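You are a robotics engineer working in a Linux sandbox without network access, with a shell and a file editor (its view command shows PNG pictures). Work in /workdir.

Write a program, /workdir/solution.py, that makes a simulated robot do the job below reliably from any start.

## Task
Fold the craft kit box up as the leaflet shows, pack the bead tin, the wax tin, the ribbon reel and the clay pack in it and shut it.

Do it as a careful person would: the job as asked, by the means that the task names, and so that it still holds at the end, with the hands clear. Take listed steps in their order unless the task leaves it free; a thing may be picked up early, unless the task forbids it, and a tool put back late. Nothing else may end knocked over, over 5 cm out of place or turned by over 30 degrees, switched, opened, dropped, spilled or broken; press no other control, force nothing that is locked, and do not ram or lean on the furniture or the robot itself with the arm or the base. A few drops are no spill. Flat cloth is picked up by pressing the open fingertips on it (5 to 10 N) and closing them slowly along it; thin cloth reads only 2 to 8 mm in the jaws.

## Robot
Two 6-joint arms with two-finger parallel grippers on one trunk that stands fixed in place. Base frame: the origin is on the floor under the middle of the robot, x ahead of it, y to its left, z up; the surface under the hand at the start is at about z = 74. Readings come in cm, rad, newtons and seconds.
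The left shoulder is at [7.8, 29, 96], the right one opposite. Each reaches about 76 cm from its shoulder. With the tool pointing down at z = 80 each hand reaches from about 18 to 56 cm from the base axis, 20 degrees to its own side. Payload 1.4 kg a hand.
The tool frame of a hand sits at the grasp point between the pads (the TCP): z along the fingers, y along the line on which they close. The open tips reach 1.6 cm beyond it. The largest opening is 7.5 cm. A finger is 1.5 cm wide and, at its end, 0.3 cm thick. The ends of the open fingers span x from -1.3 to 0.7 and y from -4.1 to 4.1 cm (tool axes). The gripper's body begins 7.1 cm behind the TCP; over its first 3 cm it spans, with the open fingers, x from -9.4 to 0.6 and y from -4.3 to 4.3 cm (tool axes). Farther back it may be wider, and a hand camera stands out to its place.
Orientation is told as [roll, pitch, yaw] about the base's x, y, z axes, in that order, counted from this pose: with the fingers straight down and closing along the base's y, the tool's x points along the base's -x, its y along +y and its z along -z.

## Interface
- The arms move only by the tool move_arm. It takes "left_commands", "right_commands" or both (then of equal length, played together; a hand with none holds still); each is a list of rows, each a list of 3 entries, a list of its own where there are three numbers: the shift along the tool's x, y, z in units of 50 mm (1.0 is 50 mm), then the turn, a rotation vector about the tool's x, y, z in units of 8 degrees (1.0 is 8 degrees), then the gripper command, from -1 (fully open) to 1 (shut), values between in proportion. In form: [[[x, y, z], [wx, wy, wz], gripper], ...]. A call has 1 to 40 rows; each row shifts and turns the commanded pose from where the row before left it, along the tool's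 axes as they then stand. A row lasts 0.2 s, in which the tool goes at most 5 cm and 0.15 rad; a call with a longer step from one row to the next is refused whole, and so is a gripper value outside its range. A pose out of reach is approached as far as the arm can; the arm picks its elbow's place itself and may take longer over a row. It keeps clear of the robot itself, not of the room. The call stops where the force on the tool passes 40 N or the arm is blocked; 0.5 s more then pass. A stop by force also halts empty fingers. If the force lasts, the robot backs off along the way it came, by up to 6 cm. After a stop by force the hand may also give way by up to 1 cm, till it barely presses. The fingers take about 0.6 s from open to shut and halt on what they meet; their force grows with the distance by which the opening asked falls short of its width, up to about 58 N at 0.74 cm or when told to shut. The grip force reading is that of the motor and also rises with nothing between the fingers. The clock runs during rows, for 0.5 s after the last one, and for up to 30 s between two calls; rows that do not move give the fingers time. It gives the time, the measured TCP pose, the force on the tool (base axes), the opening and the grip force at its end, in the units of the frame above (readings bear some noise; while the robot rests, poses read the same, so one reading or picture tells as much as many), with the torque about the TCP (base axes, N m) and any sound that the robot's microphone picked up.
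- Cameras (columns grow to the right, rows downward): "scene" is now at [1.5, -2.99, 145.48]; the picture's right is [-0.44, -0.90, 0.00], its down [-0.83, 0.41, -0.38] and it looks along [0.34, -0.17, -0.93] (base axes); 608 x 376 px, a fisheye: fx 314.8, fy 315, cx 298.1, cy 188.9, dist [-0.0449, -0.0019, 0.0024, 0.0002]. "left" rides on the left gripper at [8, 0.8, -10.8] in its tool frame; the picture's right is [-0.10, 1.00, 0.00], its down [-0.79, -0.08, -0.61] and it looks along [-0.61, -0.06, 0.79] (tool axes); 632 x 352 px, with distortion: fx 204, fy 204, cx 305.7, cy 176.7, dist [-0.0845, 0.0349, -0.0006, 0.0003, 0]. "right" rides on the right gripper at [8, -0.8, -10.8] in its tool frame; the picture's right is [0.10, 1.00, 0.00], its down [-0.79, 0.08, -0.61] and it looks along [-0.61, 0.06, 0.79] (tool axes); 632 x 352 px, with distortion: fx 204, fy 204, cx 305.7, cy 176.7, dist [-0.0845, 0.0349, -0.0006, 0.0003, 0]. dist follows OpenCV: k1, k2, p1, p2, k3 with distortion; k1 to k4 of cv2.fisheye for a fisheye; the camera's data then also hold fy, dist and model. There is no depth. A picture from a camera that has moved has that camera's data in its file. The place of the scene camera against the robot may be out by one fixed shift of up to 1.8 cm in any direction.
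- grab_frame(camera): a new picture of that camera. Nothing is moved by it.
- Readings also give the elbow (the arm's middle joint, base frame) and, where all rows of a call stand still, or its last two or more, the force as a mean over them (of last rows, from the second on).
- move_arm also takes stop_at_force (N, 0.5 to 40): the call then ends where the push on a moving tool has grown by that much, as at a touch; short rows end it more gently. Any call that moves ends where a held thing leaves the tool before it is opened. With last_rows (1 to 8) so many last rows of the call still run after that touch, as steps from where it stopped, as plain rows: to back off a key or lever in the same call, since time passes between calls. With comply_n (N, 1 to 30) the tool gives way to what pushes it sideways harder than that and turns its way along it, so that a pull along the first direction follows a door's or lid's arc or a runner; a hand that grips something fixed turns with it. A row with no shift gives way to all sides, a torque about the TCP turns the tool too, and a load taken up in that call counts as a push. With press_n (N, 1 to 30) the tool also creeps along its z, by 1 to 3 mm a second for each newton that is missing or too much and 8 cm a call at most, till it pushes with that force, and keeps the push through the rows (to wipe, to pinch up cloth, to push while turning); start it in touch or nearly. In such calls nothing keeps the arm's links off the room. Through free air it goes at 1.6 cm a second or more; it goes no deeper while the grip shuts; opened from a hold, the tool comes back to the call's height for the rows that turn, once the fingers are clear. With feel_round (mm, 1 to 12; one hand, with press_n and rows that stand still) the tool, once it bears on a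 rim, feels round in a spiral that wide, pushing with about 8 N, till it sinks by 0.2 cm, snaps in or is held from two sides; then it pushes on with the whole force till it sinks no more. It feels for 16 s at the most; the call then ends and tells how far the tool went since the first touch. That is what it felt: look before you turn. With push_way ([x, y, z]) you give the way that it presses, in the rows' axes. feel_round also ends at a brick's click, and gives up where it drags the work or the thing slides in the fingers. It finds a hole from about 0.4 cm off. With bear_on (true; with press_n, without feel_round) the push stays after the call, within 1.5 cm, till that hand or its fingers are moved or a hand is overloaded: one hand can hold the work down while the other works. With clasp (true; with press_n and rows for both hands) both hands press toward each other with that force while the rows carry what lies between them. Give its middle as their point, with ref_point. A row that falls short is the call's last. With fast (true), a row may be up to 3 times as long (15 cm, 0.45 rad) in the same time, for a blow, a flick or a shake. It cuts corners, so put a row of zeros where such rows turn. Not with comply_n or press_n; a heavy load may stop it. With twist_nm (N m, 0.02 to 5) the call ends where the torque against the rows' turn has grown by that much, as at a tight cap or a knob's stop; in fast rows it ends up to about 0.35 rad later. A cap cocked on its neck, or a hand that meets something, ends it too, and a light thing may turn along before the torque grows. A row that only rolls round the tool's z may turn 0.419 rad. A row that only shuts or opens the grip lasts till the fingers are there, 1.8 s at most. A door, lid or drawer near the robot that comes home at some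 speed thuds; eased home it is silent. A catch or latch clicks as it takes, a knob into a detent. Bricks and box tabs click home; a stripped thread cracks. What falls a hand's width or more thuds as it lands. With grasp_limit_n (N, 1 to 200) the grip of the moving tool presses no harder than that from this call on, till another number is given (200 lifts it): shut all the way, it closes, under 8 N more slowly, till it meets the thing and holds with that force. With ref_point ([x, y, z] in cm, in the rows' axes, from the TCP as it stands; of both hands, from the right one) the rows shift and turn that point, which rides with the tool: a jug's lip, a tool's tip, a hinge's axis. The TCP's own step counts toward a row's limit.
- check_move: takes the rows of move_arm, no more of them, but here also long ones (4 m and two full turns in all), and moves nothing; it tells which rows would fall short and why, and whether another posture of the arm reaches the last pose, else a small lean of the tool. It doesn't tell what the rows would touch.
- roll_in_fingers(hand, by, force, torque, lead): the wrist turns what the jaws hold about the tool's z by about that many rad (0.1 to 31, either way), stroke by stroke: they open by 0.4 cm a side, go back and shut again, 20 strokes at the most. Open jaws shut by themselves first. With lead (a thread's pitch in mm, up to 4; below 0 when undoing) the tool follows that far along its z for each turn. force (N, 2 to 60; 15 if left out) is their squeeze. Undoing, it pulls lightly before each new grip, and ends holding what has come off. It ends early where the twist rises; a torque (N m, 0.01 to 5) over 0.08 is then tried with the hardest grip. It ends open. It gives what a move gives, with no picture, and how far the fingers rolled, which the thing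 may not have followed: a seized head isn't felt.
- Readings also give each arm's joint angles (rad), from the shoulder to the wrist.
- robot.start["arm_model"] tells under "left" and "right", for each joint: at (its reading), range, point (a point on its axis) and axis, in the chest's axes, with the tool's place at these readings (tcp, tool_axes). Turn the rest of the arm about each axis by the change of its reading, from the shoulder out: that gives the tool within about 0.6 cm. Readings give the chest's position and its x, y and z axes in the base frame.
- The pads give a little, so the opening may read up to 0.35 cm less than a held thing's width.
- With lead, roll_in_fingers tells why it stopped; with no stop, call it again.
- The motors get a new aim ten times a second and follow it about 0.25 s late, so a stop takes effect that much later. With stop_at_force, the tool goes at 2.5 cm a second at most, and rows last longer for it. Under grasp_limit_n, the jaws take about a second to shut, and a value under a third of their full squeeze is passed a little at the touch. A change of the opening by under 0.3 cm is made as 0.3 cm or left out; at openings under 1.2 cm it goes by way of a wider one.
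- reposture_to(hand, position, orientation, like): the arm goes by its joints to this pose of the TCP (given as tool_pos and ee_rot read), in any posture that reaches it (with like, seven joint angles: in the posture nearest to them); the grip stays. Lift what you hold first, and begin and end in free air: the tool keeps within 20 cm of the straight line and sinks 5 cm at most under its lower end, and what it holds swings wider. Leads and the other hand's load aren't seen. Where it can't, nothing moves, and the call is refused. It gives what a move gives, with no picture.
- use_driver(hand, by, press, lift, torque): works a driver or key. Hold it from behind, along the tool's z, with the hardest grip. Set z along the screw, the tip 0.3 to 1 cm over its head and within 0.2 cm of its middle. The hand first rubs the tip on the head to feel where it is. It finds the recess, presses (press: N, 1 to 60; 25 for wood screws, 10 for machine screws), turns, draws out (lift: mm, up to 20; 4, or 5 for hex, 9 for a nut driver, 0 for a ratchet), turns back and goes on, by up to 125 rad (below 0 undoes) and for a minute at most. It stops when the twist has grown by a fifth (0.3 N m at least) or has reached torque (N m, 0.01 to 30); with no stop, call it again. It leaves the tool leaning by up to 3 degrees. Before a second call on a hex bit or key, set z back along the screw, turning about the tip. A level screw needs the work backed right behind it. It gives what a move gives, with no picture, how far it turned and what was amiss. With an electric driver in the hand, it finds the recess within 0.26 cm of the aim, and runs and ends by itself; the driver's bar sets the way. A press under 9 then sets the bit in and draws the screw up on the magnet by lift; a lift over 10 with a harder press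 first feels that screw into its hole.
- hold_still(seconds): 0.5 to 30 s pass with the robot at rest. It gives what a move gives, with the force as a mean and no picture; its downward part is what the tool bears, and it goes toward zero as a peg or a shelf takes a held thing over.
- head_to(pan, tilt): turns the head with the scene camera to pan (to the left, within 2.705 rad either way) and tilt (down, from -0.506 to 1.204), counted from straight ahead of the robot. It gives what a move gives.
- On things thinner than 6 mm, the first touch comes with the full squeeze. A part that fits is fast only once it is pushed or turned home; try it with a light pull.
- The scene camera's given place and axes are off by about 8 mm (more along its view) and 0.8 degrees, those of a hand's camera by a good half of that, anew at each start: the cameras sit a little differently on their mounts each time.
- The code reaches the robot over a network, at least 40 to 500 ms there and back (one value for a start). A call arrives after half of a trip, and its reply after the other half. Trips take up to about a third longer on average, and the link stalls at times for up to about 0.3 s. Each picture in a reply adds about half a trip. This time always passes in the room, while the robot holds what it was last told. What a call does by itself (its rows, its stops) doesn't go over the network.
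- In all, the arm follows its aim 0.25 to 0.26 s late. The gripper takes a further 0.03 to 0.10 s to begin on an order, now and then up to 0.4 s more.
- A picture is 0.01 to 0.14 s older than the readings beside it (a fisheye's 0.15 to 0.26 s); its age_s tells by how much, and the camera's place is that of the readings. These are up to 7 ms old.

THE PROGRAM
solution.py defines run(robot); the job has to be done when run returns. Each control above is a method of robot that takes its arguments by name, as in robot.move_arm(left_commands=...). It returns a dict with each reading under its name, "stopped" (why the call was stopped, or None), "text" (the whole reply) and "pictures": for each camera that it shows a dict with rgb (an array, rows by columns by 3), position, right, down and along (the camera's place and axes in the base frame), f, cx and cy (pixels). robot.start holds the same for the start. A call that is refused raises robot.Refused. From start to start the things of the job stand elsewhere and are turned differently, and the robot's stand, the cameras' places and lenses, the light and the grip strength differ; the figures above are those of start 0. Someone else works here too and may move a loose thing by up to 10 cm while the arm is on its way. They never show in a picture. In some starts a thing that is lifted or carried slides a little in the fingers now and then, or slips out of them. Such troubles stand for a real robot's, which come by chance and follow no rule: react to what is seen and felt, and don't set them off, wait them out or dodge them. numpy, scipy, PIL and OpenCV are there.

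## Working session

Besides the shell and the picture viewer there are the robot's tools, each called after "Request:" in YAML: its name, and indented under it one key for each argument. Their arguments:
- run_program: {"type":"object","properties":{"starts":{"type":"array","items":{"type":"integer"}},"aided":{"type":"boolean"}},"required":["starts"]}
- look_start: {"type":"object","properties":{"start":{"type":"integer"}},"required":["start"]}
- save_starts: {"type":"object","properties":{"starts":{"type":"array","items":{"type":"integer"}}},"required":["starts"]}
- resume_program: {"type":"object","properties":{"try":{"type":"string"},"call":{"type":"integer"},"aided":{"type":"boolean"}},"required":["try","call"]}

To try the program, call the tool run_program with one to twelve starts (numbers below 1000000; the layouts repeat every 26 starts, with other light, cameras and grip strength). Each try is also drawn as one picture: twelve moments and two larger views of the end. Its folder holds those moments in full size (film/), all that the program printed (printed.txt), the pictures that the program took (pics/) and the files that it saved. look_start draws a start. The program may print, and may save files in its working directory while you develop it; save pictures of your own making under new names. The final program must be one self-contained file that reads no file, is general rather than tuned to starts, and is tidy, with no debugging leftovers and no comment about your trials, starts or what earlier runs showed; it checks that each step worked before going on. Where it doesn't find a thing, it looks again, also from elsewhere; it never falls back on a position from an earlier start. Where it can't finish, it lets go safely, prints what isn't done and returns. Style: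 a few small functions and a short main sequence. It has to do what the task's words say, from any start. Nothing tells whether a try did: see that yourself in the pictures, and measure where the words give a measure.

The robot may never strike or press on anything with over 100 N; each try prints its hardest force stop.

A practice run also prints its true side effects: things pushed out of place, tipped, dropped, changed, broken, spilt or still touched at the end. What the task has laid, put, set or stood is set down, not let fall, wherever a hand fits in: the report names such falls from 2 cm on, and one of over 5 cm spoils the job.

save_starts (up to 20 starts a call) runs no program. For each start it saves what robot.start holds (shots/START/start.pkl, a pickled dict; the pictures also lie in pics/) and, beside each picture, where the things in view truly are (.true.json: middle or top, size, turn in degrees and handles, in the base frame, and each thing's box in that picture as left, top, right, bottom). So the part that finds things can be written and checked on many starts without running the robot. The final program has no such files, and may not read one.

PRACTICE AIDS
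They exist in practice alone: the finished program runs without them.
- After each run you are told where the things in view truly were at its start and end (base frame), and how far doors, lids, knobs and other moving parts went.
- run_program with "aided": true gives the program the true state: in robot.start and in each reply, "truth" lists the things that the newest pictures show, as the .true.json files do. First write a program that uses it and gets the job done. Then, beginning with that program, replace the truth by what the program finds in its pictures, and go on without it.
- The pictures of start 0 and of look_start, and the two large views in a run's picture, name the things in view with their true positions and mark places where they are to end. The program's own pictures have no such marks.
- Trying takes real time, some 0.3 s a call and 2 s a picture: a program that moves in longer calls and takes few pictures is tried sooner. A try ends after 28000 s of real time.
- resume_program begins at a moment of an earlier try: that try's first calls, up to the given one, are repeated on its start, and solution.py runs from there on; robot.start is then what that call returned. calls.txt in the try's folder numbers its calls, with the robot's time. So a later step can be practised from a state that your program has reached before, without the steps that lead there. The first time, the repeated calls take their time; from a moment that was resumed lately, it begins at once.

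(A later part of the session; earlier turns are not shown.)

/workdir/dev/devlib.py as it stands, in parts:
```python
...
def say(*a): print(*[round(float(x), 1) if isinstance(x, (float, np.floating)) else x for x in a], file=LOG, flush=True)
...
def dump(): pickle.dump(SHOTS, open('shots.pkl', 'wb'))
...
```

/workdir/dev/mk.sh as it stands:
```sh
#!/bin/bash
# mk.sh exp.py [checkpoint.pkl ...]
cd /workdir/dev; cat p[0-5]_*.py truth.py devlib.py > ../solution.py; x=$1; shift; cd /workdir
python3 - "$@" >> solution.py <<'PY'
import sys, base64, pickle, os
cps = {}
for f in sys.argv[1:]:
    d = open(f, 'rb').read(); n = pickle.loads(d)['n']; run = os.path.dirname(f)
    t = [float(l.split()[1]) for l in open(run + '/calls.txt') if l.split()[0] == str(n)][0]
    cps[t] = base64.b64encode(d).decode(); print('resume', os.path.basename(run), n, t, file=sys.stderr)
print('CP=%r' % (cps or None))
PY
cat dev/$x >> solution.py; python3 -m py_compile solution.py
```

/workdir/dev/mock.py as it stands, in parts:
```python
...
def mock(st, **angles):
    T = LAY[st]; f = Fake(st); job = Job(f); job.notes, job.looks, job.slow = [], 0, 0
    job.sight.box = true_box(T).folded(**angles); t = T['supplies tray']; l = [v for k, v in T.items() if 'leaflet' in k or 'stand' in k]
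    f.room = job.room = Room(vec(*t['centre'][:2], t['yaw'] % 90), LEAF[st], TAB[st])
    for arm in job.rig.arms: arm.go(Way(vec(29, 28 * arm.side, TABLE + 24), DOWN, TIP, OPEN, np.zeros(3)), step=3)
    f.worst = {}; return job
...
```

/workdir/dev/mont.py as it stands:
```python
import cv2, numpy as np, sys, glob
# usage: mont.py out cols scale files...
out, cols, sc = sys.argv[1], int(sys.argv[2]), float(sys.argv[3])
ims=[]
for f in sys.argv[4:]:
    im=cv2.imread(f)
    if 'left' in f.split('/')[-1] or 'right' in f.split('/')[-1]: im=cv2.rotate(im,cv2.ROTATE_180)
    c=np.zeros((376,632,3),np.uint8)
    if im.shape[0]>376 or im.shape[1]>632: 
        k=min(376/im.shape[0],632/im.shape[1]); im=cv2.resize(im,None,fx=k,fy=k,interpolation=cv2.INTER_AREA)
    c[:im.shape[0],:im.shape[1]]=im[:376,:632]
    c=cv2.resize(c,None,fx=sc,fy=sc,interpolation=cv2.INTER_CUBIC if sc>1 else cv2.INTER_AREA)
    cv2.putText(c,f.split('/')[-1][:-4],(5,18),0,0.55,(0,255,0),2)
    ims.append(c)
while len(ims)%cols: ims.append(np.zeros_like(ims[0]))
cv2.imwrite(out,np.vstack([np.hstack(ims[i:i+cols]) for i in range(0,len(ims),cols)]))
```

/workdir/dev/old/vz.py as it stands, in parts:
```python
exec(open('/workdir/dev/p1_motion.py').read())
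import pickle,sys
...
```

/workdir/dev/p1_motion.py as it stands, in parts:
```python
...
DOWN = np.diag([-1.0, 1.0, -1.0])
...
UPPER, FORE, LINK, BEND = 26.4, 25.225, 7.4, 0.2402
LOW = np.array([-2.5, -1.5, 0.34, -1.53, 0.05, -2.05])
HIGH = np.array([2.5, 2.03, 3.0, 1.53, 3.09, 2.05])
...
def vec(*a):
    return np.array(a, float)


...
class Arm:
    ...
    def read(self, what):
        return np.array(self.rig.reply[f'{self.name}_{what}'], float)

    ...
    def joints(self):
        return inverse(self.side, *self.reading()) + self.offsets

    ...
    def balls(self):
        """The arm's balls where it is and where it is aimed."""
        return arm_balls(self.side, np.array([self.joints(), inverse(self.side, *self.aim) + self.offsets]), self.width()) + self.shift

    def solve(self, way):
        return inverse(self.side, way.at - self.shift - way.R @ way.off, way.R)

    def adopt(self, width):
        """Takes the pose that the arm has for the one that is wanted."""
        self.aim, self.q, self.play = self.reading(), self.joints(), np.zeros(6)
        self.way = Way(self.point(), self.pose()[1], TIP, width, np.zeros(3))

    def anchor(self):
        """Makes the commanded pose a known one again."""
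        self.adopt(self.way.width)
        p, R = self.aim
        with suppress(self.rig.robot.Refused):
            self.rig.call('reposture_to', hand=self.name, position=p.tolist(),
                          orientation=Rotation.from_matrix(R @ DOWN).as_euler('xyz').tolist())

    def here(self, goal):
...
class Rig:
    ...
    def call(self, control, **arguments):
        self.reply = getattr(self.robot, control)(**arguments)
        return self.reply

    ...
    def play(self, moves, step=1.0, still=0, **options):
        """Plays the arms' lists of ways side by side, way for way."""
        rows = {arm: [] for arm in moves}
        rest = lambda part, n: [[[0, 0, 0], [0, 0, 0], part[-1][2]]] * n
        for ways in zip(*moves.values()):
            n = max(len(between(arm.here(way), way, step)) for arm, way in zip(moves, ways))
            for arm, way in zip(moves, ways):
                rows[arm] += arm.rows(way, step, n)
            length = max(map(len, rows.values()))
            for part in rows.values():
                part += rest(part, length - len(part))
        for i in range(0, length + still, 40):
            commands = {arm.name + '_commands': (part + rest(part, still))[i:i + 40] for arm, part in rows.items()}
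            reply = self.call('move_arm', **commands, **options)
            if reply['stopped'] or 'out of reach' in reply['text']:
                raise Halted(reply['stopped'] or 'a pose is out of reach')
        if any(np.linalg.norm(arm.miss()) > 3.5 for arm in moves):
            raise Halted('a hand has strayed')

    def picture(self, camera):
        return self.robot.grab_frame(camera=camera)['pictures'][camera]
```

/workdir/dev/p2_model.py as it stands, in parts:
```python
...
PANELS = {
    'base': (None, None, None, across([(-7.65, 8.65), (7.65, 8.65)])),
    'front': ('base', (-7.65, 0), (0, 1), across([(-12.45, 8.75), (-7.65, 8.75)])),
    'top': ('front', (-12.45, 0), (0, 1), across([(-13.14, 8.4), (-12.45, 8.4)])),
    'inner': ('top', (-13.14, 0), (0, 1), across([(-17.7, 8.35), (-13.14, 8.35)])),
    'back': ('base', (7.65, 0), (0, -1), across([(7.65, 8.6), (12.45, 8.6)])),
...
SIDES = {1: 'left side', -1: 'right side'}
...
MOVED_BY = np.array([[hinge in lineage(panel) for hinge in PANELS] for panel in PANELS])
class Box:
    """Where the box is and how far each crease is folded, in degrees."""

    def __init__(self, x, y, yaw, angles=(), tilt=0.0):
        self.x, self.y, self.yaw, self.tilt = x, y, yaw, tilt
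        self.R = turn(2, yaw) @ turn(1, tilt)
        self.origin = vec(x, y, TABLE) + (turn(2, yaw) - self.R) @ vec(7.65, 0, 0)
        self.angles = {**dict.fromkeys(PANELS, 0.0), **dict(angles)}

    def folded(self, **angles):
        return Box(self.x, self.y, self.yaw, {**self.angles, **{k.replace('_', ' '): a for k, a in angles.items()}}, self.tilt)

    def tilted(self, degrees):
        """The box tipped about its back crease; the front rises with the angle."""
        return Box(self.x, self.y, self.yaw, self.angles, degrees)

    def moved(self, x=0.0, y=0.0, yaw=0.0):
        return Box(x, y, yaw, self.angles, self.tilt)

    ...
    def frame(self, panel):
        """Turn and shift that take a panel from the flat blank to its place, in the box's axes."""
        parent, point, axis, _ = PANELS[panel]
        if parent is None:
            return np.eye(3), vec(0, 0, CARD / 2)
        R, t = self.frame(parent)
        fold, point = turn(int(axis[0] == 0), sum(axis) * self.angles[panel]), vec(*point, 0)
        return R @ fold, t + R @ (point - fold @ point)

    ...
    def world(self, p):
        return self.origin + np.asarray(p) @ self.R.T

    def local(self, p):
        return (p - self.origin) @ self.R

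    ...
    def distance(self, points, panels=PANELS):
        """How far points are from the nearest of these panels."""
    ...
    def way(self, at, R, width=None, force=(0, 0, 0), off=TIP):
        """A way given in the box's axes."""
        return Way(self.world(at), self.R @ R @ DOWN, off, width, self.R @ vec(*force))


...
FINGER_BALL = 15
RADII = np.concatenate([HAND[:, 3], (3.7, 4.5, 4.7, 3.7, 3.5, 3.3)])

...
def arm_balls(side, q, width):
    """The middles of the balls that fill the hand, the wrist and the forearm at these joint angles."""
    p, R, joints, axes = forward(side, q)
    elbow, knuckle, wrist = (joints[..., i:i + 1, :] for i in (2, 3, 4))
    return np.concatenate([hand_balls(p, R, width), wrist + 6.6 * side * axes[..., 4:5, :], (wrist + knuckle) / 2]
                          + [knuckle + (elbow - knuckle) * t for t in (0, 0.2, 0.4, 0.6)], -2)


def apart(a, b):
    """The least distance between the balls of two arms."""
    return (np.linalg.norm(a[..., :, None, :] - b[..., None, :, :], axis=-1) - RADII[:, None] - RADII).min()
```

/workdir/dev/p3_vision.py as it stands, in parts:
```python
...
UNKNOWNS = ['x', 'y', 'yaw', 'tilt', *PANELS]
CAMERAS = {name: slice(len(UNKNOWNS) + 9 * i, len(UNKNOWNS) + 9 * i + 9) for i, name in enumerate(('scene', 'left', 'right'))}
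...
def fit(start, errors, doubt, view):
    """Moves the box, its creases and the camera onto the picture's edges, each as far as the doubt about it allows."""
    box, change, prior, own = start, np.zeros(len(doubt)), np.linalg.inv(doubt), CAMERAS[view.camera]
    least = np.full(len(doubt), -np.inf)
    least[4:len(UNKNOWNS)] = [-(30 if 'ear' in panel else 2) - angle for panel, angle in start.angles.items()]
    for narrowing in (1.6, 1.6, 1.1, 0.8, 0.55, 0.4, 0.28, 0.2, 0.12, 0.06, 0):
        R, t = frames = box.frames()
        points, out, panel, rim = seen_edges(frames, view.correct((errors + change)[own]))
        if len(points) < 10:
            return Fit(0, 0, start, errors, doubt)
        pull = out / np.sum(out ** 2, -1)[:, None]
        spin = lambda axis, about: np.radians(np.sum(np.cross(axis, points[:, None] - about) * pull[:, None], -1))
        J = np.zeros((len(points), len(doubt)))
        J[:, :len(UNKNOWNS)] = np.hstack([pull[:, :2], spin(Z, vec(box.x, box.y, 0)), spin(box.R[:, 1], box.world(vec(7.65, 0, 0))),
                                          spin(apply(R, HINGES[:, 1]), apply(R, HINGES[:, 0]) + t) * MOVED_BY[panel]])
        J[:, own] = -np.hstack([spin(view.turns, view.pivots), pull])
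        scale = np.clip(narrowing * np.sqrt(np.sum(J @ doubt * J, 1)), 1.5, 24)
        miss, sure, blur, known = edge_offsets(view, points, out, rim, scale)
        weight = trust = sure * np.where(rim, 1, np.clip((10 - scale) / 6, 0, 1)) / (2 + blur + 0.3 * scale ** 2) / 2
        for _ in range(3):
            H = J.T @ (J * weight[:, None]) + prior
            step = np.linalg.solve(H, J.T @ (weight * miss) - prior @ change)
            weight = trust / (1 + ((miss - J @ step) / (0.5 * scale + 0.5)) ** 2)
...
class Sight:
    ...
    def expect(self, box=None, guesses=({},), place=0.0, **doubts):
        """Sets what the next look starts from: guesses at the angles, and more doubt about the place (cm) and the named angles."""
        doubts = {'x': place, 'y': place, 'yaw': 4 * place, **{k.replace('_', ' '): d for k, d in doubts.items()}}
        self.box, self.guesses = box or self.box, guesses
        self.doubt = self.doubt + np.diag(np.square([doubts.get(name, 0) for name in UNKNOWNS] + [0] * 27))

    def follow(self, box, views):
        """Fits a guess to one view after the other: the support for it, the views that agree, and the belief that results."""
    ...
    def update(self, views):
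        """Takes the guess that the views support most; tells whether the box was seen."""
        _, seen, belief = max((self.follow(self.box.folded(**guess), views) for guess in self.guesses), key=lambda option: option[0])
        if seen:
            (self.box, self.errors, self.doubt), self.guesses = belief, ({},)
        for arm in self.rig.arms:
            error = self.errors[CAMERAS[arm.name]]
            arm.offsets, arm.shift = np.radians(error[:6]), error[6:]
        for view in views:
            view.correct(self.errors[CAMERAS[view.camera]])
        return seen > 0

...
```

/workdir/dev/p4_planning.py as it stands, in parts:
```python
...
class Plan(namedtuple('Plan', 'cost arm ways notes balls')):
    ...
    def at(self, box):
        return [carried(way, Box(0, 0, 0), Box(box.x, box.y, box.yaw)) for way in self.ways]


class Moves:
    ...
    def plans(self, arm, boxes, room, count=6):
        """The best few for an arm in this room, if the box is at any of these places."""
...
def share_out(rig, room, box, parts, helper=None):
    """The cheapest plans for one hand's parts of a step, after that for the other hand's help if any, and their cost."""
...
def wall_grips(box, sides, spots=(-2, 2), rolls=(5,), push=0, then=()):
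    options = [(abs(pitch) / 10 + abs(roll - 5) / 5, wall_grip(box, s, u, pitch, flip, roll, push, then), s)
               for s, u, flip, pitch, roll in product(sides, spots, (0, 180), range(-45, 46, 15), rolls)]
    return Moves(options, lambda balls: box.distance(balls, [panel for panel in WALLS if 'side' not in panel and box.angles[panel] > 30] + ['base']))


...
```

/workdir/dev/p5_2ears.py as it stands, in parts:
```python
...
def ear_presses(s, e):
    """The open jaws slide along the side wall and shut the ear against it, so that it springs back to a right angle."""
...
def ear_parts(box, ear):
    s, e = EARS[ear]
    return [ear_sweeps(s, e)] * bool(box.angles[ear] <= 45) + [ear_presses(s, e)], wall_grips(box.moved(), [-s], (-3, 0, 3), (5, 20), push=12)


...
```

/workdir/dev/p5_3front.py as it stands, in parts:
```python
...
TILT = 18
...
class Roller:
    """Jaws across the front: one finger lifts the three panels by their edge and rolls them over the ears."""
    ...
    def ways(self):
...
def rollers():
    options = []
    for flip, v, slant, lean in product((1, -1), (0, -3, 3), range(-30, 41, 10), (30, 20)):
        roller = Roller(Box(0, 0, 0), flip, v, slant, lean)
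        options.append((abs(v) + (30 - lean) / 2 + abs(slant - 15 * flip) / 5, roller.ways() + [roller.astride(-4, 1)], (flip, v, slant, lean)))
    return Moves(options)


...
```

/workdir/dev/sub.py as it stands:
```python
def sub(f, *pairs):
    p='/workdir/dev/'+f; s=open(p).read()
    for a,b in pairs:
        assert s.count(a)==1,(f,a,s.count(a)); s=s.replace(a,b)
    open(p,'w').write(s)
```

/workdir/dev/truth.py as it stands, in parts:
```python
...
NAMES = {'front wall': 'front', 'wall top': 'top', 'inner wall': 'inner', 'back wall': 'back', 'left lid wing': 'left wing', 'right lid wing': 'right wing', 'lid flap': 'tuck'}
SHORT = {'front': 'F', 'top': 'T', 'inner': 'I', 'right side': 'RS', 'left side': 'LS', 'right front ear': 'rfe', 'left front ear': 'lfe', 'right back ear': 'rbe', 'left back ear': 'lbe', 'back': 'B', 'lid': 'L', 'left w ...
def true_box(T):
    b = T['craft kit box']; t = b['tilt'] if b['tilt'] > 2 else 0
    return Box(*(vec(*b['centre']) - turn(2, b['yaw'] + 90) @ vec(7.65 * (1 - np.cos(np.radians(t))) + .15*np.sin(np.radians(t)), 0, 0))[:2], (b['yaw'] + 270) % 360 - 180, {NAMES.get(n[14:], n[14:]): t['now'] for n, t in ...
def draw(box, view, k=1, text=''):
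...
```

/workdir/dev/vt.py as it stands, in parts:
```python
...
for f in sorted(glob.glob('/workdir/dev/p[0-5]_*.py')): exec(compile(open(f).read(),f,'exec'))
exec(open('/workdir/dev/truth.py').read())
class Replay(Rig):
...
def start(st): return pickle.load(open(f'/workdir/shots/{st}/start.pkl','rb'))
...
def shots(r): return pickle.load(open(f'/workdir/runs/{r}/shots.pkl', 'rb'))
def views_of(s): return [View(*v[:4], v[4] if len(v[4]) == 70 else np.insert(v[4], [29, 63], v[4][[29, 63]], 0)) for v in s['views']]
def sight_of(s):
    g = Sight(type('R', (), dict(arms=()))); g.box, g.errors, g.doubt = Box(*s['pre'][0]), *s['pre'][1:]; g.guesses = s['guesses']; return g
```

View /workdir/tmp/a.png

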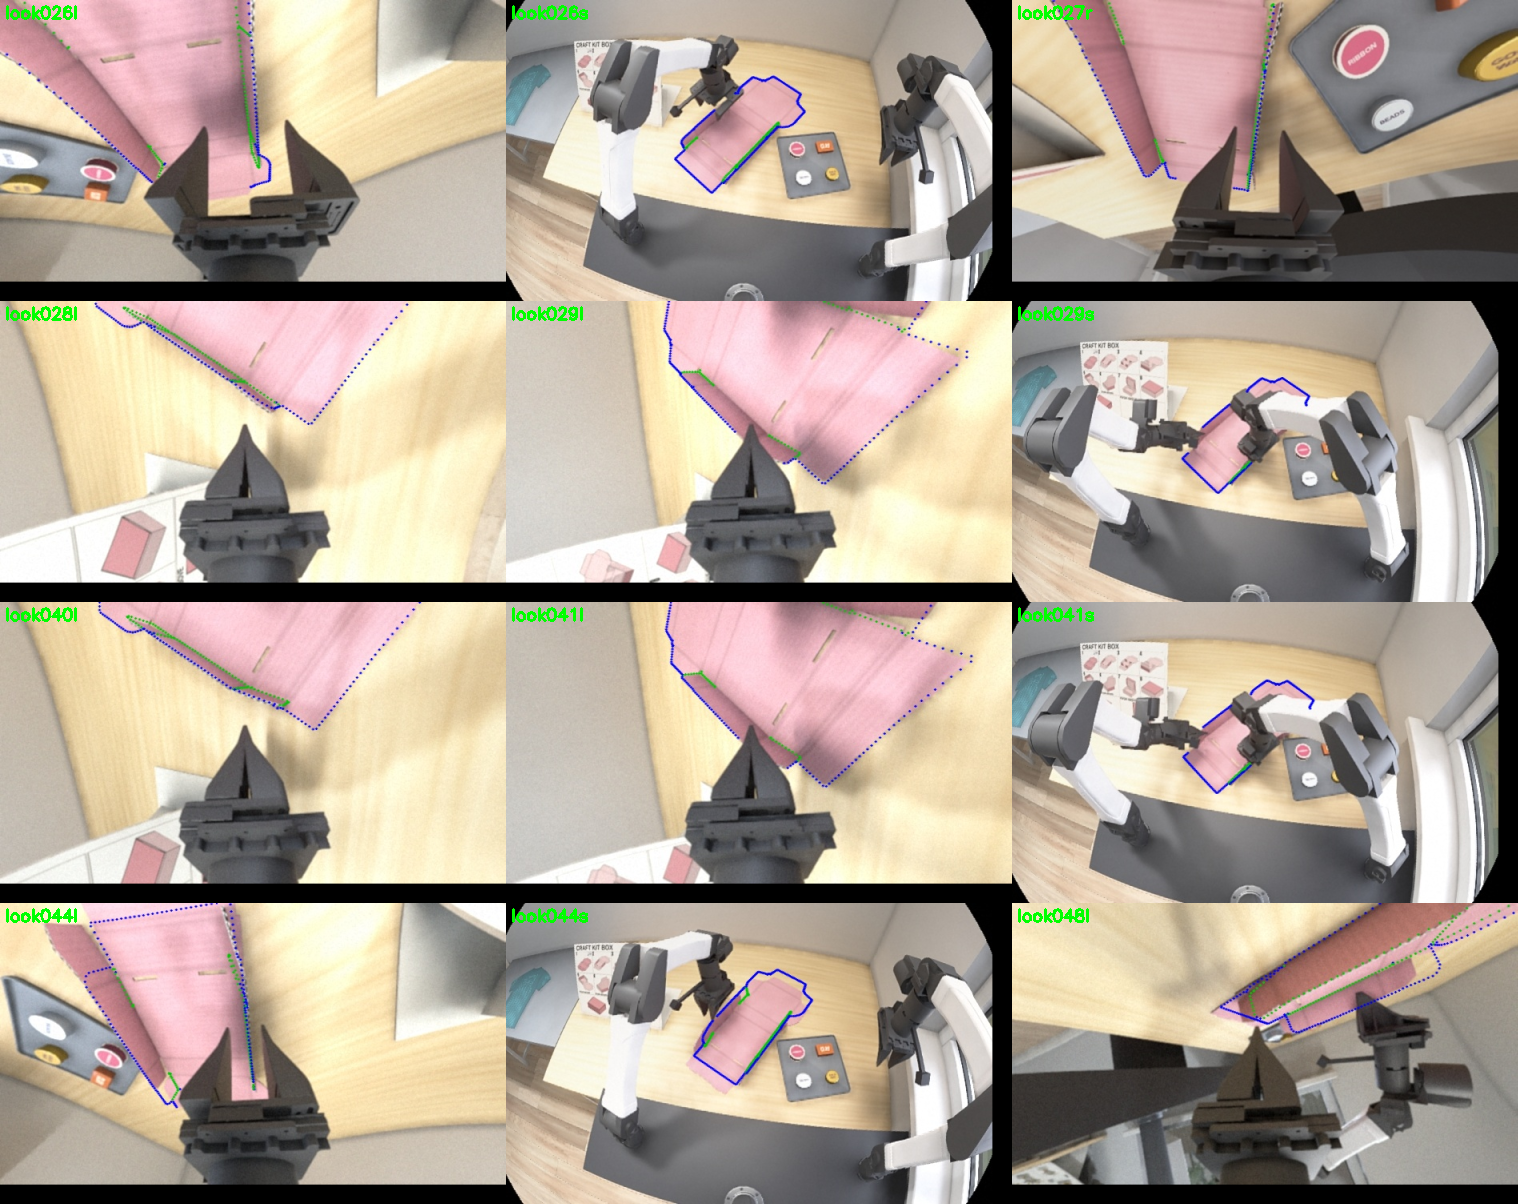

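```bash
cd /workdir; cat > tmp/t.py <<'E'
exec(open('dev/mock.py').read().split("if __name__")[0])
S=shots('056_start0'); s=S[-1]; box=Box(*s['box']); job=mock(0); job.sight.box=box
hold,roll=share_out(job.rig,job.room,box,[rollers()],wall_grips(box.moved(), SIDES, (2, 3), (0,), 18, [box.moved().tilted(TILT)]))[1]
print(hold.cost,hold.notes,box.local(hold.at(box)[-1].at),roll.cost,roll.notes)
H=arm_balls(1,job.rig.left.solve(hold.at(box)[-1]),0)
r=Roller(box,1,0,40,30)
for i,w in enumerate(r.ways()):
    W=arm_balls(-1,job.rig.right.solve(w),w.width); d=np.linalg.norm(W[:,None]-H,axis=-1)-RADII[:,None]-RADII; k=np.unravel_index(d.argmin(),d.shape)
    sh=box.folded(front=91,top=25,inner=11,left_side=90,right_side=85)
    e={p:(sh.distance(W,[p])-RADII) for p in PANELS}
    print(i,box.local(w.at),round(d.min(),1),k,{SHORT[p]:(round(x.min(),1),int(x.argmin())) for p,x in e.items() if x.min()<.7})
print([ (v[0], np.round(v[4][[15,22]],1)) for v in s['views']], s['errors'][CAMERAS['right']], s['errors'][CAMERAS['left']])
# start 23
S=shots('056_start23')
for i in (56,57):
  for v in S[i]['views']:
    B=v[4]; n=len(B)//2; d=np.linalg.norm(B[:n,None]-B[n:],axis=-1)-RADII[:,None]-RADII; print(i,v[0],d.min(),np.unravel_index(d.argmin(),d.shape))
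box=Box(*S[57]['box']); job=mock(23); job.sight.box=box
c,(hold,pr)=share_out(job.rig,job.room,box,*ear_parts(box,'right front ear')); print(c,hold.cost,pr.notes,box.local(hold.at(box)[-1].at), hold.ways[-1].R.round(2))
for p in ear_presses(-1,-1).plans(job.rig.right,[box],job.room): print(p.cost,p.notes,[apart(p.balls[i],hold.balls[j,-1:]).round(1) for i in (0,1) for j in (0,1)])
E
python3 tmp/t.py; ls runs/056_start23/look05[6-9]* runs/056_start23/film
```

```text
4.0 1 [2.  8.7 2.4] 5.0 (1, 0, 40, 30)
0 [-17.3  -0.   14.4] 6.4 (15, 14) {}
1 [-19.   -0.    8.9] 7.0 (15, 14) {}
2 [-16.4  -0.    8. ] 5.8 (17, 14) {}
3 [-15.2  -0.   10.4] 5.1 (15, 14) {}
4 [-13.4  -0.   12.5] 4.9 (15, 14) {}
5 [-12.    0.   12.6] 4.8 (22, 14) {}
6 [-10.8  -0.   12. ] 4.9 (22, 14) {}
7 [-9.2 -0.   8.5] 5.7 (0, 30) {}
8 [-6.5 -0.   8.7] 4.2 (0, 30) {}
9 [-5.3 -0.   8.2] 4.0 (0, 30) {'I': (-0.3, 15)}
10 [-4.3 -0.   7.2] 4.9 (0, 30) {'F': (0.4, 22), 'T': (-0.2, 22), 'I': (-0.5, 16)}
11 [-3.7 -0.   5.9] 4.6 (2, 14) {'F': (0.3, 22), 'I': (-0.7, 17)}
12 [-3.6  0.   4.7] 4.4 (2, 14) {'F': (0.4, 22), 'I': (-0.6, 18)}
13 [-4.  -0.   3.3] 4.1 (21, 6) {'F': (0.4, 22), 'I': (-1.1, 19)}
14 [-4.9 -0.   2.5] 4.0 (21, 6) {'F': (0.5, 22), 'I': (-1.2, 6)}
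[('right', array([[53. , 26.4, 76.2],
       [53. , 27.4, 76.2]]))] [ 0.1  0.3  0.3  1.3 -0.5 -0.1 -0.4 -0.4  0.3] [ 0.3 -0.5  0.9  1.5  0.4  3.6  0.2 -0.1  0.2]
56 right 15.163863746986397 (34, 29)
57 right 7.4702716968224605 (34, 29)
57 scene 7.4702716968224605 (34, 29)
72.29881684477336 68.54004636162972 (180, 20) [-3.   8.9  2.4] [[-1.  -0.   0.3]
 [-0.   1.  -0.1]
 [-0.3 -0.1 -1. ]]
3.7587704831436337 (180, 20) [5.4, 5.5, 5.4, 5.5]
3.939231012048832 (180, 10) [4.9, 3.7, 4.9, 3.7]
4.0 (180, 0) [3.7, 2.4, 3.7, 2.4]
6.196657321718926 (180, -10) [3.6, 2.4, 3.6, 2.4]
14.835625243797994 (180, 30) [5.0, 5.0, 5.0, 5.0]
16.0 (0, 0) [3.7, 2.9, 3.7, 2.9]
runs/056_start23/look056r.jpg
runs/056_start23/look057r.jpg
runs/056_start23/look057s.jpg
runs/056_start23/look058l.jpg
runs/056_start23/look058r.jpg
runs/056_start23/look058s.jpg
runs/056_start23/look059l.jpg

runs/056_start23/film:
00_0s.png
01_65s.png
02_110s.png
03_205s.png
04_289s.png
05_401s.png
06_439s.png
07_544s.png
08_586s.png
09_731s.png
10_778s.png
11_826s.png
```

```bash
cd /workdir; cat > dev/x5.py <<'E'
def run(robot):
    rig = Rig(robot)
    for c in ('scene', 'left', 'right'): rig.picture(c)
    B = [a.balls()[0] for a in rig.arms]; d = np.linalg.norm(B[0][:, None] - B[1], axis=-1) - RADII[:, None] - RADII
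    say('apart', d.min(), np.unravel_index(d.argmin(), d.shape), [a.joints() for a in rig.arms])
    pickle.dump([a.joints() for a in rig.arms], open('q.pkl', 'wb'))
E
dev/mk.sh x5.py
```

```text
(no output)
```

Request:
resume_program:
  try: "056_start0"
  call: 249
  aided: true

```text
start 0: the program ran to its end; ended at 583 s after 3 calls; force stops 0; side effects: kit box inner is still touched; kit box left side is still touched; picture: runs/057_start0/film.png
truly, at the start (base frame, cm): craft kit box middle [37.7, 16.8, 74.1], turned -98.0 degrees; bead tin middle [58.1, -12.1, 75.3], turned 171.0 degrees; craft kit box inside top [37.9, 16.8, 74.3], turned -98.0 degrees; wax tin middle [48.6, -10.6, 75.3], turned 171.0 degrees; ribbon reel middle [56.5, -21.6, 75.3], turned 171.0 degrees; clay pack middle [47.0, -20.1, 75.3], turned 171.0 degrees; craft kit box front wall middle [27.7, 18.3, 74.1], turned to -0.0 degrees (shut 90.0, open 0.0); craft kit box wall top middle [25.0, 18.6, 74.1], turned to -0.0 degrees (shut 90.0, open 0.0); craft kit box right front ear middle [26.0, 7.3, 74.1], turned to -0.0 degrees (shut 90.0, open 0.0); craft kit box inner wall middle [22.3, 19.0, 74.1], turned to -0.0 degrees (shut 90.0, open 0.0); craft kit box right side middle [36.2, 5.9, 74.1], turned to 0.0 degrees (shut 90.0, open 0.0); supplies tray middle [52.6, -16.1, 74.5], turned 171.0 degrees; craft kit box left front ear middle [29.1, 29.2, 74.1], turned to -0.0 degrees (shut 90.0, open 0.0); craft kit box left side middle [39.3, 27.8, 74.1], turned to 0.0 degrees (shut 90.0, open 0.0); craft kit box back wall middle [47.7, 15.4, 74.1], turned to -0.0 degrees (shut 90.0, open 0.0); craft kit box right back ear middle [46.1, 4.5, 74.1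], turned to 0.0 degrees (shut 90.0, open 0.0)
truly, at the end (base frame, cm): craft kit box middle [54.3, 19.1, 74.1], turned -86.0 degrees; bead tin middle [58.1, -12.1, 75.3], turned 171.0 degrees; craft kit box inside top [54.5, 19.1, 74.3], turned -86.0 degrees; craft kit box left side middle [53.8, 27.8, 76.6], turned to 89.0 degrees (shut 90.0, open 0.0); craft kit box inner wall middle [48.5, 18.7, 81.4], turned to 11.1 degrees (shut 90.0, open 0.0); craft kit box wall top middle [46.9, 18.6, 79.3], turned to 25.5 degrees (shut 90.0, open 0.0); craft kit box front wall middle [46.7, 18.6, 76.6], turned to 90.7 degrees (shut 90.0, open 0.0); craft kit box right front ear middle [47.5, 12.6, 76.9], turned to 92.2 degrees (shut 90.0, open 0.0); craft kit box left front ear middle [46.8, 24.4, 76.6], turned to 91.8 degrees (shut 90.0, open 0.0); craft kit box left back ear middle [61.3, 25.6, 76.6], turned to 88.2 degrees (shut 90.0, open 0.0); craft kit box right side middle [54.9, 10.2, 76.5], turned to 83.1 degrees (shut 90.0, open 0.0); craft kit box back wall middle [64.4, 19.8, 74.1], turned to 0.0 degrees (shut 90.0, open 0.0); craft kit box right back ear middle [62.2, 13.3, 76.9], turned to 87.3 degrees (shut 90.0, open 0.0); craft kit box left lid wing middle [73.6, 30.4, 74.2], turned to 0.6 degrees (shut 90.0, open 0.0); craft kit box lid middle [73.9, 20.4, 74.2], turned to -0.0 degrees (shut 90.0, open 0.0); craft kit box right lid wing middle [74.9, 10.4, 74.2], turned to 0.3 degrees (shut 90.0, open 0.0)
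truly, parts that move: craft kit box front wall turns from 90 (shut) to 0 (open) degrees: -0 at the start, -0 to 90.7 on the way, 90.7 at the end; craft kit box wall top turns from 90 (shut) to 0 (open) degrees: -0 at the start, -0.1 to 25.5 on the way, 25.5 at the end; craft kit box right front ear turns from 90 (shut) to 0 (open) degrees: -0 at the start, -26.4 to 162.6 on the way, 92.2 at the end; craft kit box inner wall turns from 90 (shut) to 0 (open) degrees: -0 at the start, -0 to 12.7 on the way, 11.1 at the end; craft kit box right side turns from 90 (shut) to 0 (open) degrees: 0 at the start, 0 to 148 on the way, 83.1 at the end; craft kit box left front ear turns from 90 (shut) to 0 (open) degrees: -0 at the start, -10.9 to 156.4 on the way, 91.8 at the end; craft kit box left side turns from 90 (shut) to 0 (open) degrees: 0 at the start, 0 to 140.7 on the way, 89 at the end; craft kit box back wall turns from 90 (shut) to 0 (open) degrees: -0 at the start, -1 to 9.1 on the way, 0 at the end
```

```bash
cd /workdir; cat runs/057_start0/log.txt; ls runs/057_start0/pics runs/057_start0; python3 dev/mont.py tmp/a.png 2 1.2 runs/057_start0/pics/*.png runs/057_start0/film/11*.png && echo ok
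```

```text
apart 3.3 (30, 0) [array([0.1, 0.7, 1.8, 0.1, 1.6, 0.1]), array([ 0.9,  0.9,  1.3,  0. ,  1.5, -0.8])]
runs/057_start0:
calls.txt
film
film.png
log.txt
moves.txt
pics
printed.txt
q.pkl
solution.py

runs/057_start0/pics:
294_scene.json
294_scene.png
295_left.json
295_left.png
296_right.json
296_right.png
ok
```

View /workdir/tmp/a.png

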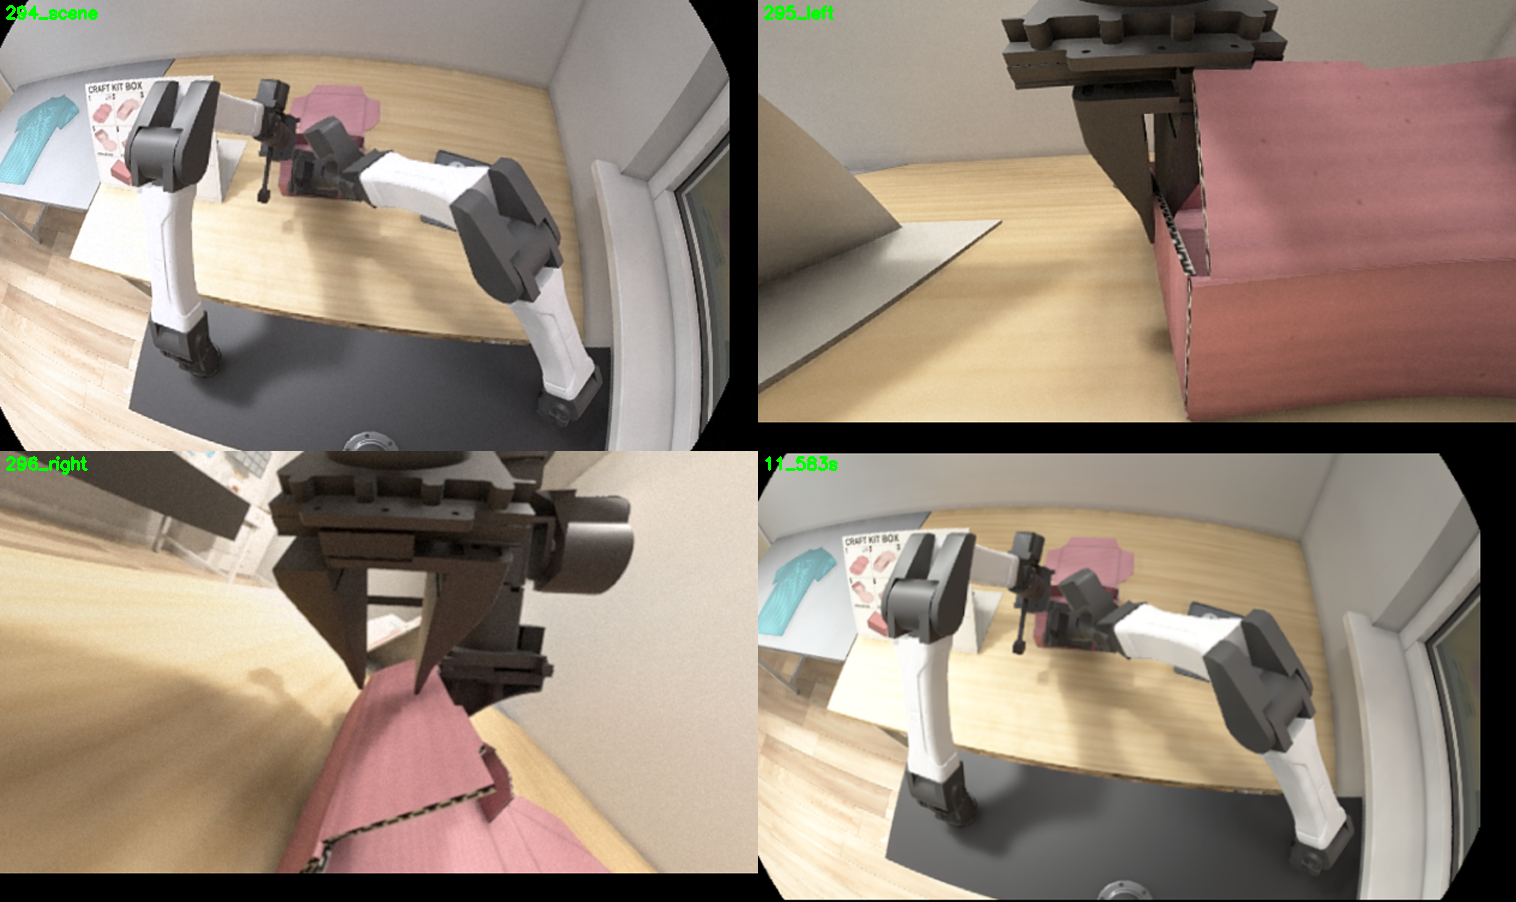

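```bash
cd /workdir; cat > tmp/t.py <<'E'
exec(open('dev/vt.py').read())
S=shots('056_start23'); s=S[58]
P={v[0]:v[2] for v in s['views']}; B=s['views'][0][4]; n=len(B)//2
print(P['left'],P['right'])
d=np.linalg.norm(B[:n,None]-B[n:],axis=-1)-RADII[:,None]-RADII; print(d.min(),np.unravel_index(d.argmin(),d.shape), B[n+29:], B[29:n])
sh,el,kn=P['left'][1:4]
for name,p in [('f%.1f'%t,kn+(el-kn)*t) for t in (.6,.8,1)]+[('u%.2f'%t,el+(sh-el)*t) for t in (.25,.5)]:
    e=np.linalg.norm(B[n:]-p,axis=-1)-RADII; print(name,e.min().round(1),e.argmin())
E
python3 tmp/t.py; python3 dev/mont.py tmp/a.png 1 1.3 runs/056_start23/look058s.jpg
```

```text
[[  6.   30.   96. ]
 [  8.   29.7  96. ]
 [ 28.7  26.1 111.9]
 [ 53.6  21.7 112.9]
 [ 55.8  21.4 105.9]
 [ 55.8  21.4 105.9]] [[  6.  -30.   96. ]
 [  6.9 -28.2  96. ]
 [ 15.6  -9.6 112.6]
 [ 26.2  12.9 108.7]
 [ 26.8  14.2 101.4]
 [ 26.8  14.2 101.4]]
8.249615835774364 (34, 29) [[ 29.3  19.4 101.8]
 [ 26.3  13.  104.5]
 [ 26.   12.6 108.2]
 [ 23.9   8.1 109.1]
 [ 21.8   3.6 110. ]
 [ 19.7  -0.9 110.9]] [[ 62.4  19.3 107.2]
 [ 55.3  20.6 109.3]
 [ 54.4  20.7 112.9]
 [ 49.5  21.6 112.7]
 [ 44.5  22.6 112.5]
 [ 39.5  23.5 112.3]]
f0.6 11.2 29
f0.8 8.9 29
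f1.0 8.4 29
u0.25 7.6 29
u0.50 10.3 29
```

View /workdir/tmp/a.png

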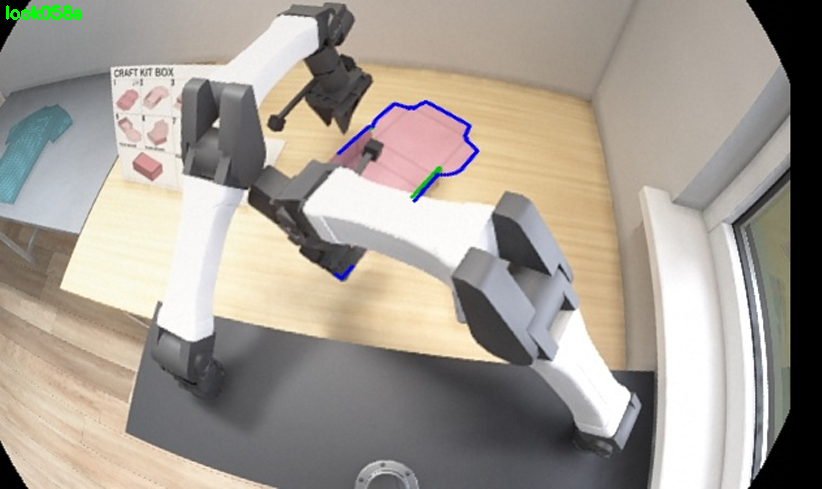

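```bash
cd /workdir
cat > tmp/e.py <<'E'
exec(open('dev/sub.py').read())
sub('p1_motion.py',
("LOW = np.array([-2.5, -1.5, 0.34,", "LOW = np.array([-2.5, -1.5, 0.45,"),
('''        self.adopt(self.way.width)
        p, R = self.aim
        with suppress(self.rig.robot.Refused):
            self.rig.call('reposture_to', hand=self.name, position=p.tolist(),
                          orientation=Rotation.from_matrix(R @ DOWN).as_euler('xyz').tolist())
''','''        before = self.aim, self.q, self.play, self.way
        self.adopt(self.way.width)
        try:
            self.rig.call('reposture_to', hand=self.name, position=self.read('tool_pos').tolist(), orientation=self.read('ee_rot').tolist())
        except self.rig.robot.Refused:
            self.aim, self.q, self.play, self.way = before
'''),
('''            if reply['stopped'] or 'out of reach' in reply['text']:
''','''            if reply['stopped'] or 'out of reach' in reply['text']:
                for arm in moves:
                    arm.adopt(arm.way.width)
'''))
sub('p2_model.py',
('''    """Where the box is and how far each crease is folded, in degrees."""''',
 '''    """Where the box is, how far each crease is folded, and how far its front is tipped up while the lid stays put; in degrees."""'''),
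('''    def folded(self, **angles):
        return Box(self.x, self.y, self.yaw, {**self.angles, **{k.replace('_', ' '): a for k, a in angles.items()}}, self.tilt)

    def tilted(self, degrees):
        """The box tipped about its back crease; the front rises with the angle."""
        return Box(self.x, self.y, self.yaw, self.angles, degrees)
''','''    def folded(self, tilt=None, **angles):
        return Box(self.x, self.y, self.yaw, {**self.angles, **angles}, self.tilt if tilt is None else tilt)
'''),
("sum(axis) * self.angles[panel]), vec", "sum(axis) * (self.angles[panel] + self.tilt * (panel == 'back'))), vec"),
("(3.7, 4.5, 4.7, 3.7, 3.5, 3.3)])", "(3.7, 4.5, 4.7, 3.7, 3.5, 3.3, 5, 6.3, 5.8, 4.5)])"),
('''    """The middles of the balls that fill the hand, the wrist and the forearm at these joint angles."""''','''    """The middles of the balls that fill the hand and the arm at these joint angles."""'''),
("elbow, knuckle, wrist = (joints[..., i:i + 1, :] for i in (2, 3, 4))", "shoulder, elbow, knuckle, wrist = (joints[..., i:i + 1, :] for i in (1, 2, 3, 4))"),
("for t in (0, 0.2, 0.4, 0.6)], -2)", "for t in (0, 0.2, 0.4, 0.6, 0.8, 1)]\n                          + [elbow + (shoulder - elbow) * t for t in (0.25, 0.5)], -2)"))
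sub('p3_vision.py',
("least[4:len(UNKNOWNS)] = [-(30 if 'ear' in panel else 2) - angle for panel, angle in start.angles.items()]",
 "least[3:len(UNKNOWNS)] = [-(30 if 'ear' in name else 2) - angle for name, angle in {'tilt': start.tilt, **start.angles}.items()]"),
("spin(Z, vec(box.x, box.y, 0)), spin(box.R[:, 1], box.world(vec(7.65, 0, 0))),", "spin(Z, vec(box.x, box.y, 0)),\n                                          spin(box.R[:, 1], box.world(vec(7.65, 0, 0))) * ~MOVED_BY[panel, list(PANELS).index('back'), None],"),
("**{k.replace('_', ' '): d for k, d in doubts.items()}}", "**doubts}"),
('''        _, seen, belief = max((self.follow(self.box.folded(**guess), views) for guess in self.guesses), key=lambda option: option[0])
''','''        orders = [views] + [views[::-1]] * bool(len(views) > 1 and self.doubt[0, 0] > 1)
        _, seen, belief = max((self.follow(self.box.folded(**guess), order) for guess, order in product(self.guesses, orders)),
                              key=lambda option: option[0])
'''))
sub('truth.py', ("{NAMES.get(n[14:], n[14:]): t['now'] for n, t in T.items() if 'now' in t}, t)", "{NAMES.get(n[14:], n[14:]): x['now'] - t * (n[14:] == 'back wall') for n, x in T.items() if 'now' in x}, t)"))
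sub('vt.py', ("v[4] if len(v[4]) == 70 else np.insert(v[4], [29, 63], v[4][[29, 63]], 0))", "np.vstack([np.pad(h, ((0, len(RADII) - len(h)), (0, 0)), constant_values=999) for h in np.split(v[4], 2)]))"))
E
python3 tmp/e.py; cat > tmp/t.py <<'E'
exec(open('dev/vt.py').read())
for r in ['056_start%d'%i for i in (0,1,12,19,23)]+['052_start%d'%i for i in (10,13,20)]:
  S=shots(r)
  for i,s in enumerate(S):
    if i and len(s['views'])>1 and s['pre'][2][0,0]>1 and len(s['views'][0][4])==70:
        g=sight_of(s); V=views_of(s); b=true_box(s['T']); out=[]
        for o in (V,V[::-1]):
            sup,seen,(B,_,_)=max((g.follow(g.box.folded(**q),o) for q in g.guesses),key=lambda x:x[0]); out.append('%s sup%.0f n%d %s'%(''.join(v.camera[0] for v in o),sup,seen,np.round([B.x-b.x,B.y-b.y,B.yaw-b.yaw],1)))
        print(r,i,'d%.1f'%s['pre'][2][0,0],*out)
E
python3 tmp/t.py
```

```text
056_start0 24 d2.4 ls sup50 n2 [-1.3 -0.6 -0.2] sl sup51 n2 [-1.2 -0.8  0.1]
056_start0 32 d2.4 rs sup58 n2 [-1.  -0.1 -0.5] sr sup59 n2 [-1.1 -0.1 -0.3]
056_start0 40 d2.4 ls sup46 n2 [-1.1 -0.5 -0.6] sl sup44 n2 [-1.1 -0.5 -0.7]
056_start1 2 d2.4 ls sup52 n2 [0.1 0.1 0.4] sl sup50 n2 [-0.  -0.   0.1]
056_start1 14 d2.4 ls sup35 n2 [ 0.2 -0.3  0.8] sl sup36 n2 [ 0.1 -0.1  0. ]
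056_start1 29 d2.4 ls sup55 n2 [-0.   0.1 -0.6] sl sup56 n2 [-0.1 -0.  -0.6]
056_start1 37 d2.4 ls sup45 n2 [-0.3 -0.1 -0.8] sl sup46 n2 [-0.3  0.  -0.5]
056_start1 45 d2.3 ls sup74 n2 [-0.1  0.1 -0.4] sl sup77 n2 [-0.1  0.1 -0.2]
056_start1 73 d1.1 lrs sup112 n3 [-0.3 -0.  -0.6] srl sup113 n3 [-0.3  0.  -0.3]
056_start12 8 d2.4 rs sup56 n2 [-1.1 -0.3  0.2] sr sup56 n2 [-1.1 -0.2  0.1]
056_start12 14 d2.4 ls sup44 n2 [-1.3 -0.3  0.8] sl sup43 n2 [-1.1 -0.1  0.2]
056_start12 26 d2.4 ls sup62 n2 [-1.3 -0.3  1.1] sl sup63 n2 [-1.3 -0.3  0.9]
056_start12 34 d2.4 ls sup67 n2 [-1.  -0.1  0.1] sl sup63 n2 [-1.  -0.1  0.2]
056_start12 42 d2.3 ls sup73 n2 [-0.8  0.1  0.9] sl sup76 n2 [-0.9  0.1  0.8]
056_start12 50 d2.3 rs sup76 n2 [-1.1 -0.2 -0.3] sr sup77 n2 [-1.1 -0.2 -0.1]
056_start12 58 d2.3 rs sup82 n2 [-1.1 -0.2  0.7] sr sup82 n2 [-1.1 -0.2  0.6]
056_start12 62 d1.1 lrs sup152 n3 [-0.9 -0.1  0.8] srl sup151 n3 [-1.  -0.1  0.7]
056_start19 6 d1.2 sl sup35 n2 [ 0.8  0.5 -0.4] ls sup35 n1 [ 0.9  0.4 -0.6]
056_start19 23 d2.4 ls sup39 n2 [ 0.7  0.6 -0.6] sl sup39 n2 [ 0.7  0.6 -0.4]
056_start19 31 d2.4 ls sup57 n2 [0.4 0.5 0.2] sl sup57 n2 [0.3 0.5 0.2]
056_start23 14 d2.4 rs sup43 n2 [-1.  -0.5 -1.4] sr sup43 n2 [-1.  -0.4 -1. ]
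056_start23 44 d2.4 ls sup28 n1 [ 2.8 -2.   2.1] sl sup66 n2 [-1.2 -0.1  0.3]
056_start23 46 d2.4 ls sup29 n2 [1.5 0.3 1.1] sl sup53 n2 [-1.2 -0.4  0.8]
056_start23 54 d2.4 rs sup62 n2 [-1.1 -0.3 -0.2] sr sup58 n2 [-1.3 -0.4 -0.2]
056_start23 58 d2.3 lrs sup85 n3 [-1.4 -0.4 -0.1] srl sup85 n3 [-1.4 -0.4 -0.1]
056_start23 60 d2.4 rs sup53 n2 [-1.5 -0.3  0.2] sr sup53 n2 [-1.5 -0.3 -0. ]
056_start23 61 d2.3 ls sup6 n1 [-1.3 -0.3 -0.1] sl sup5 n1 [-1.3 -0.3 -0.1]
056_start23 62 d2.3 ls sup23 n1 [-1.4 -0.3 -0.1] sl sup6 n1 [-1.4 -0.3 -0.1]
056_start23 65 d2.3 ls sup45 n2 [-1.3 -0.5 -0.2] sl sup48 n2 [-1.3 -0.4 -0.1]
```

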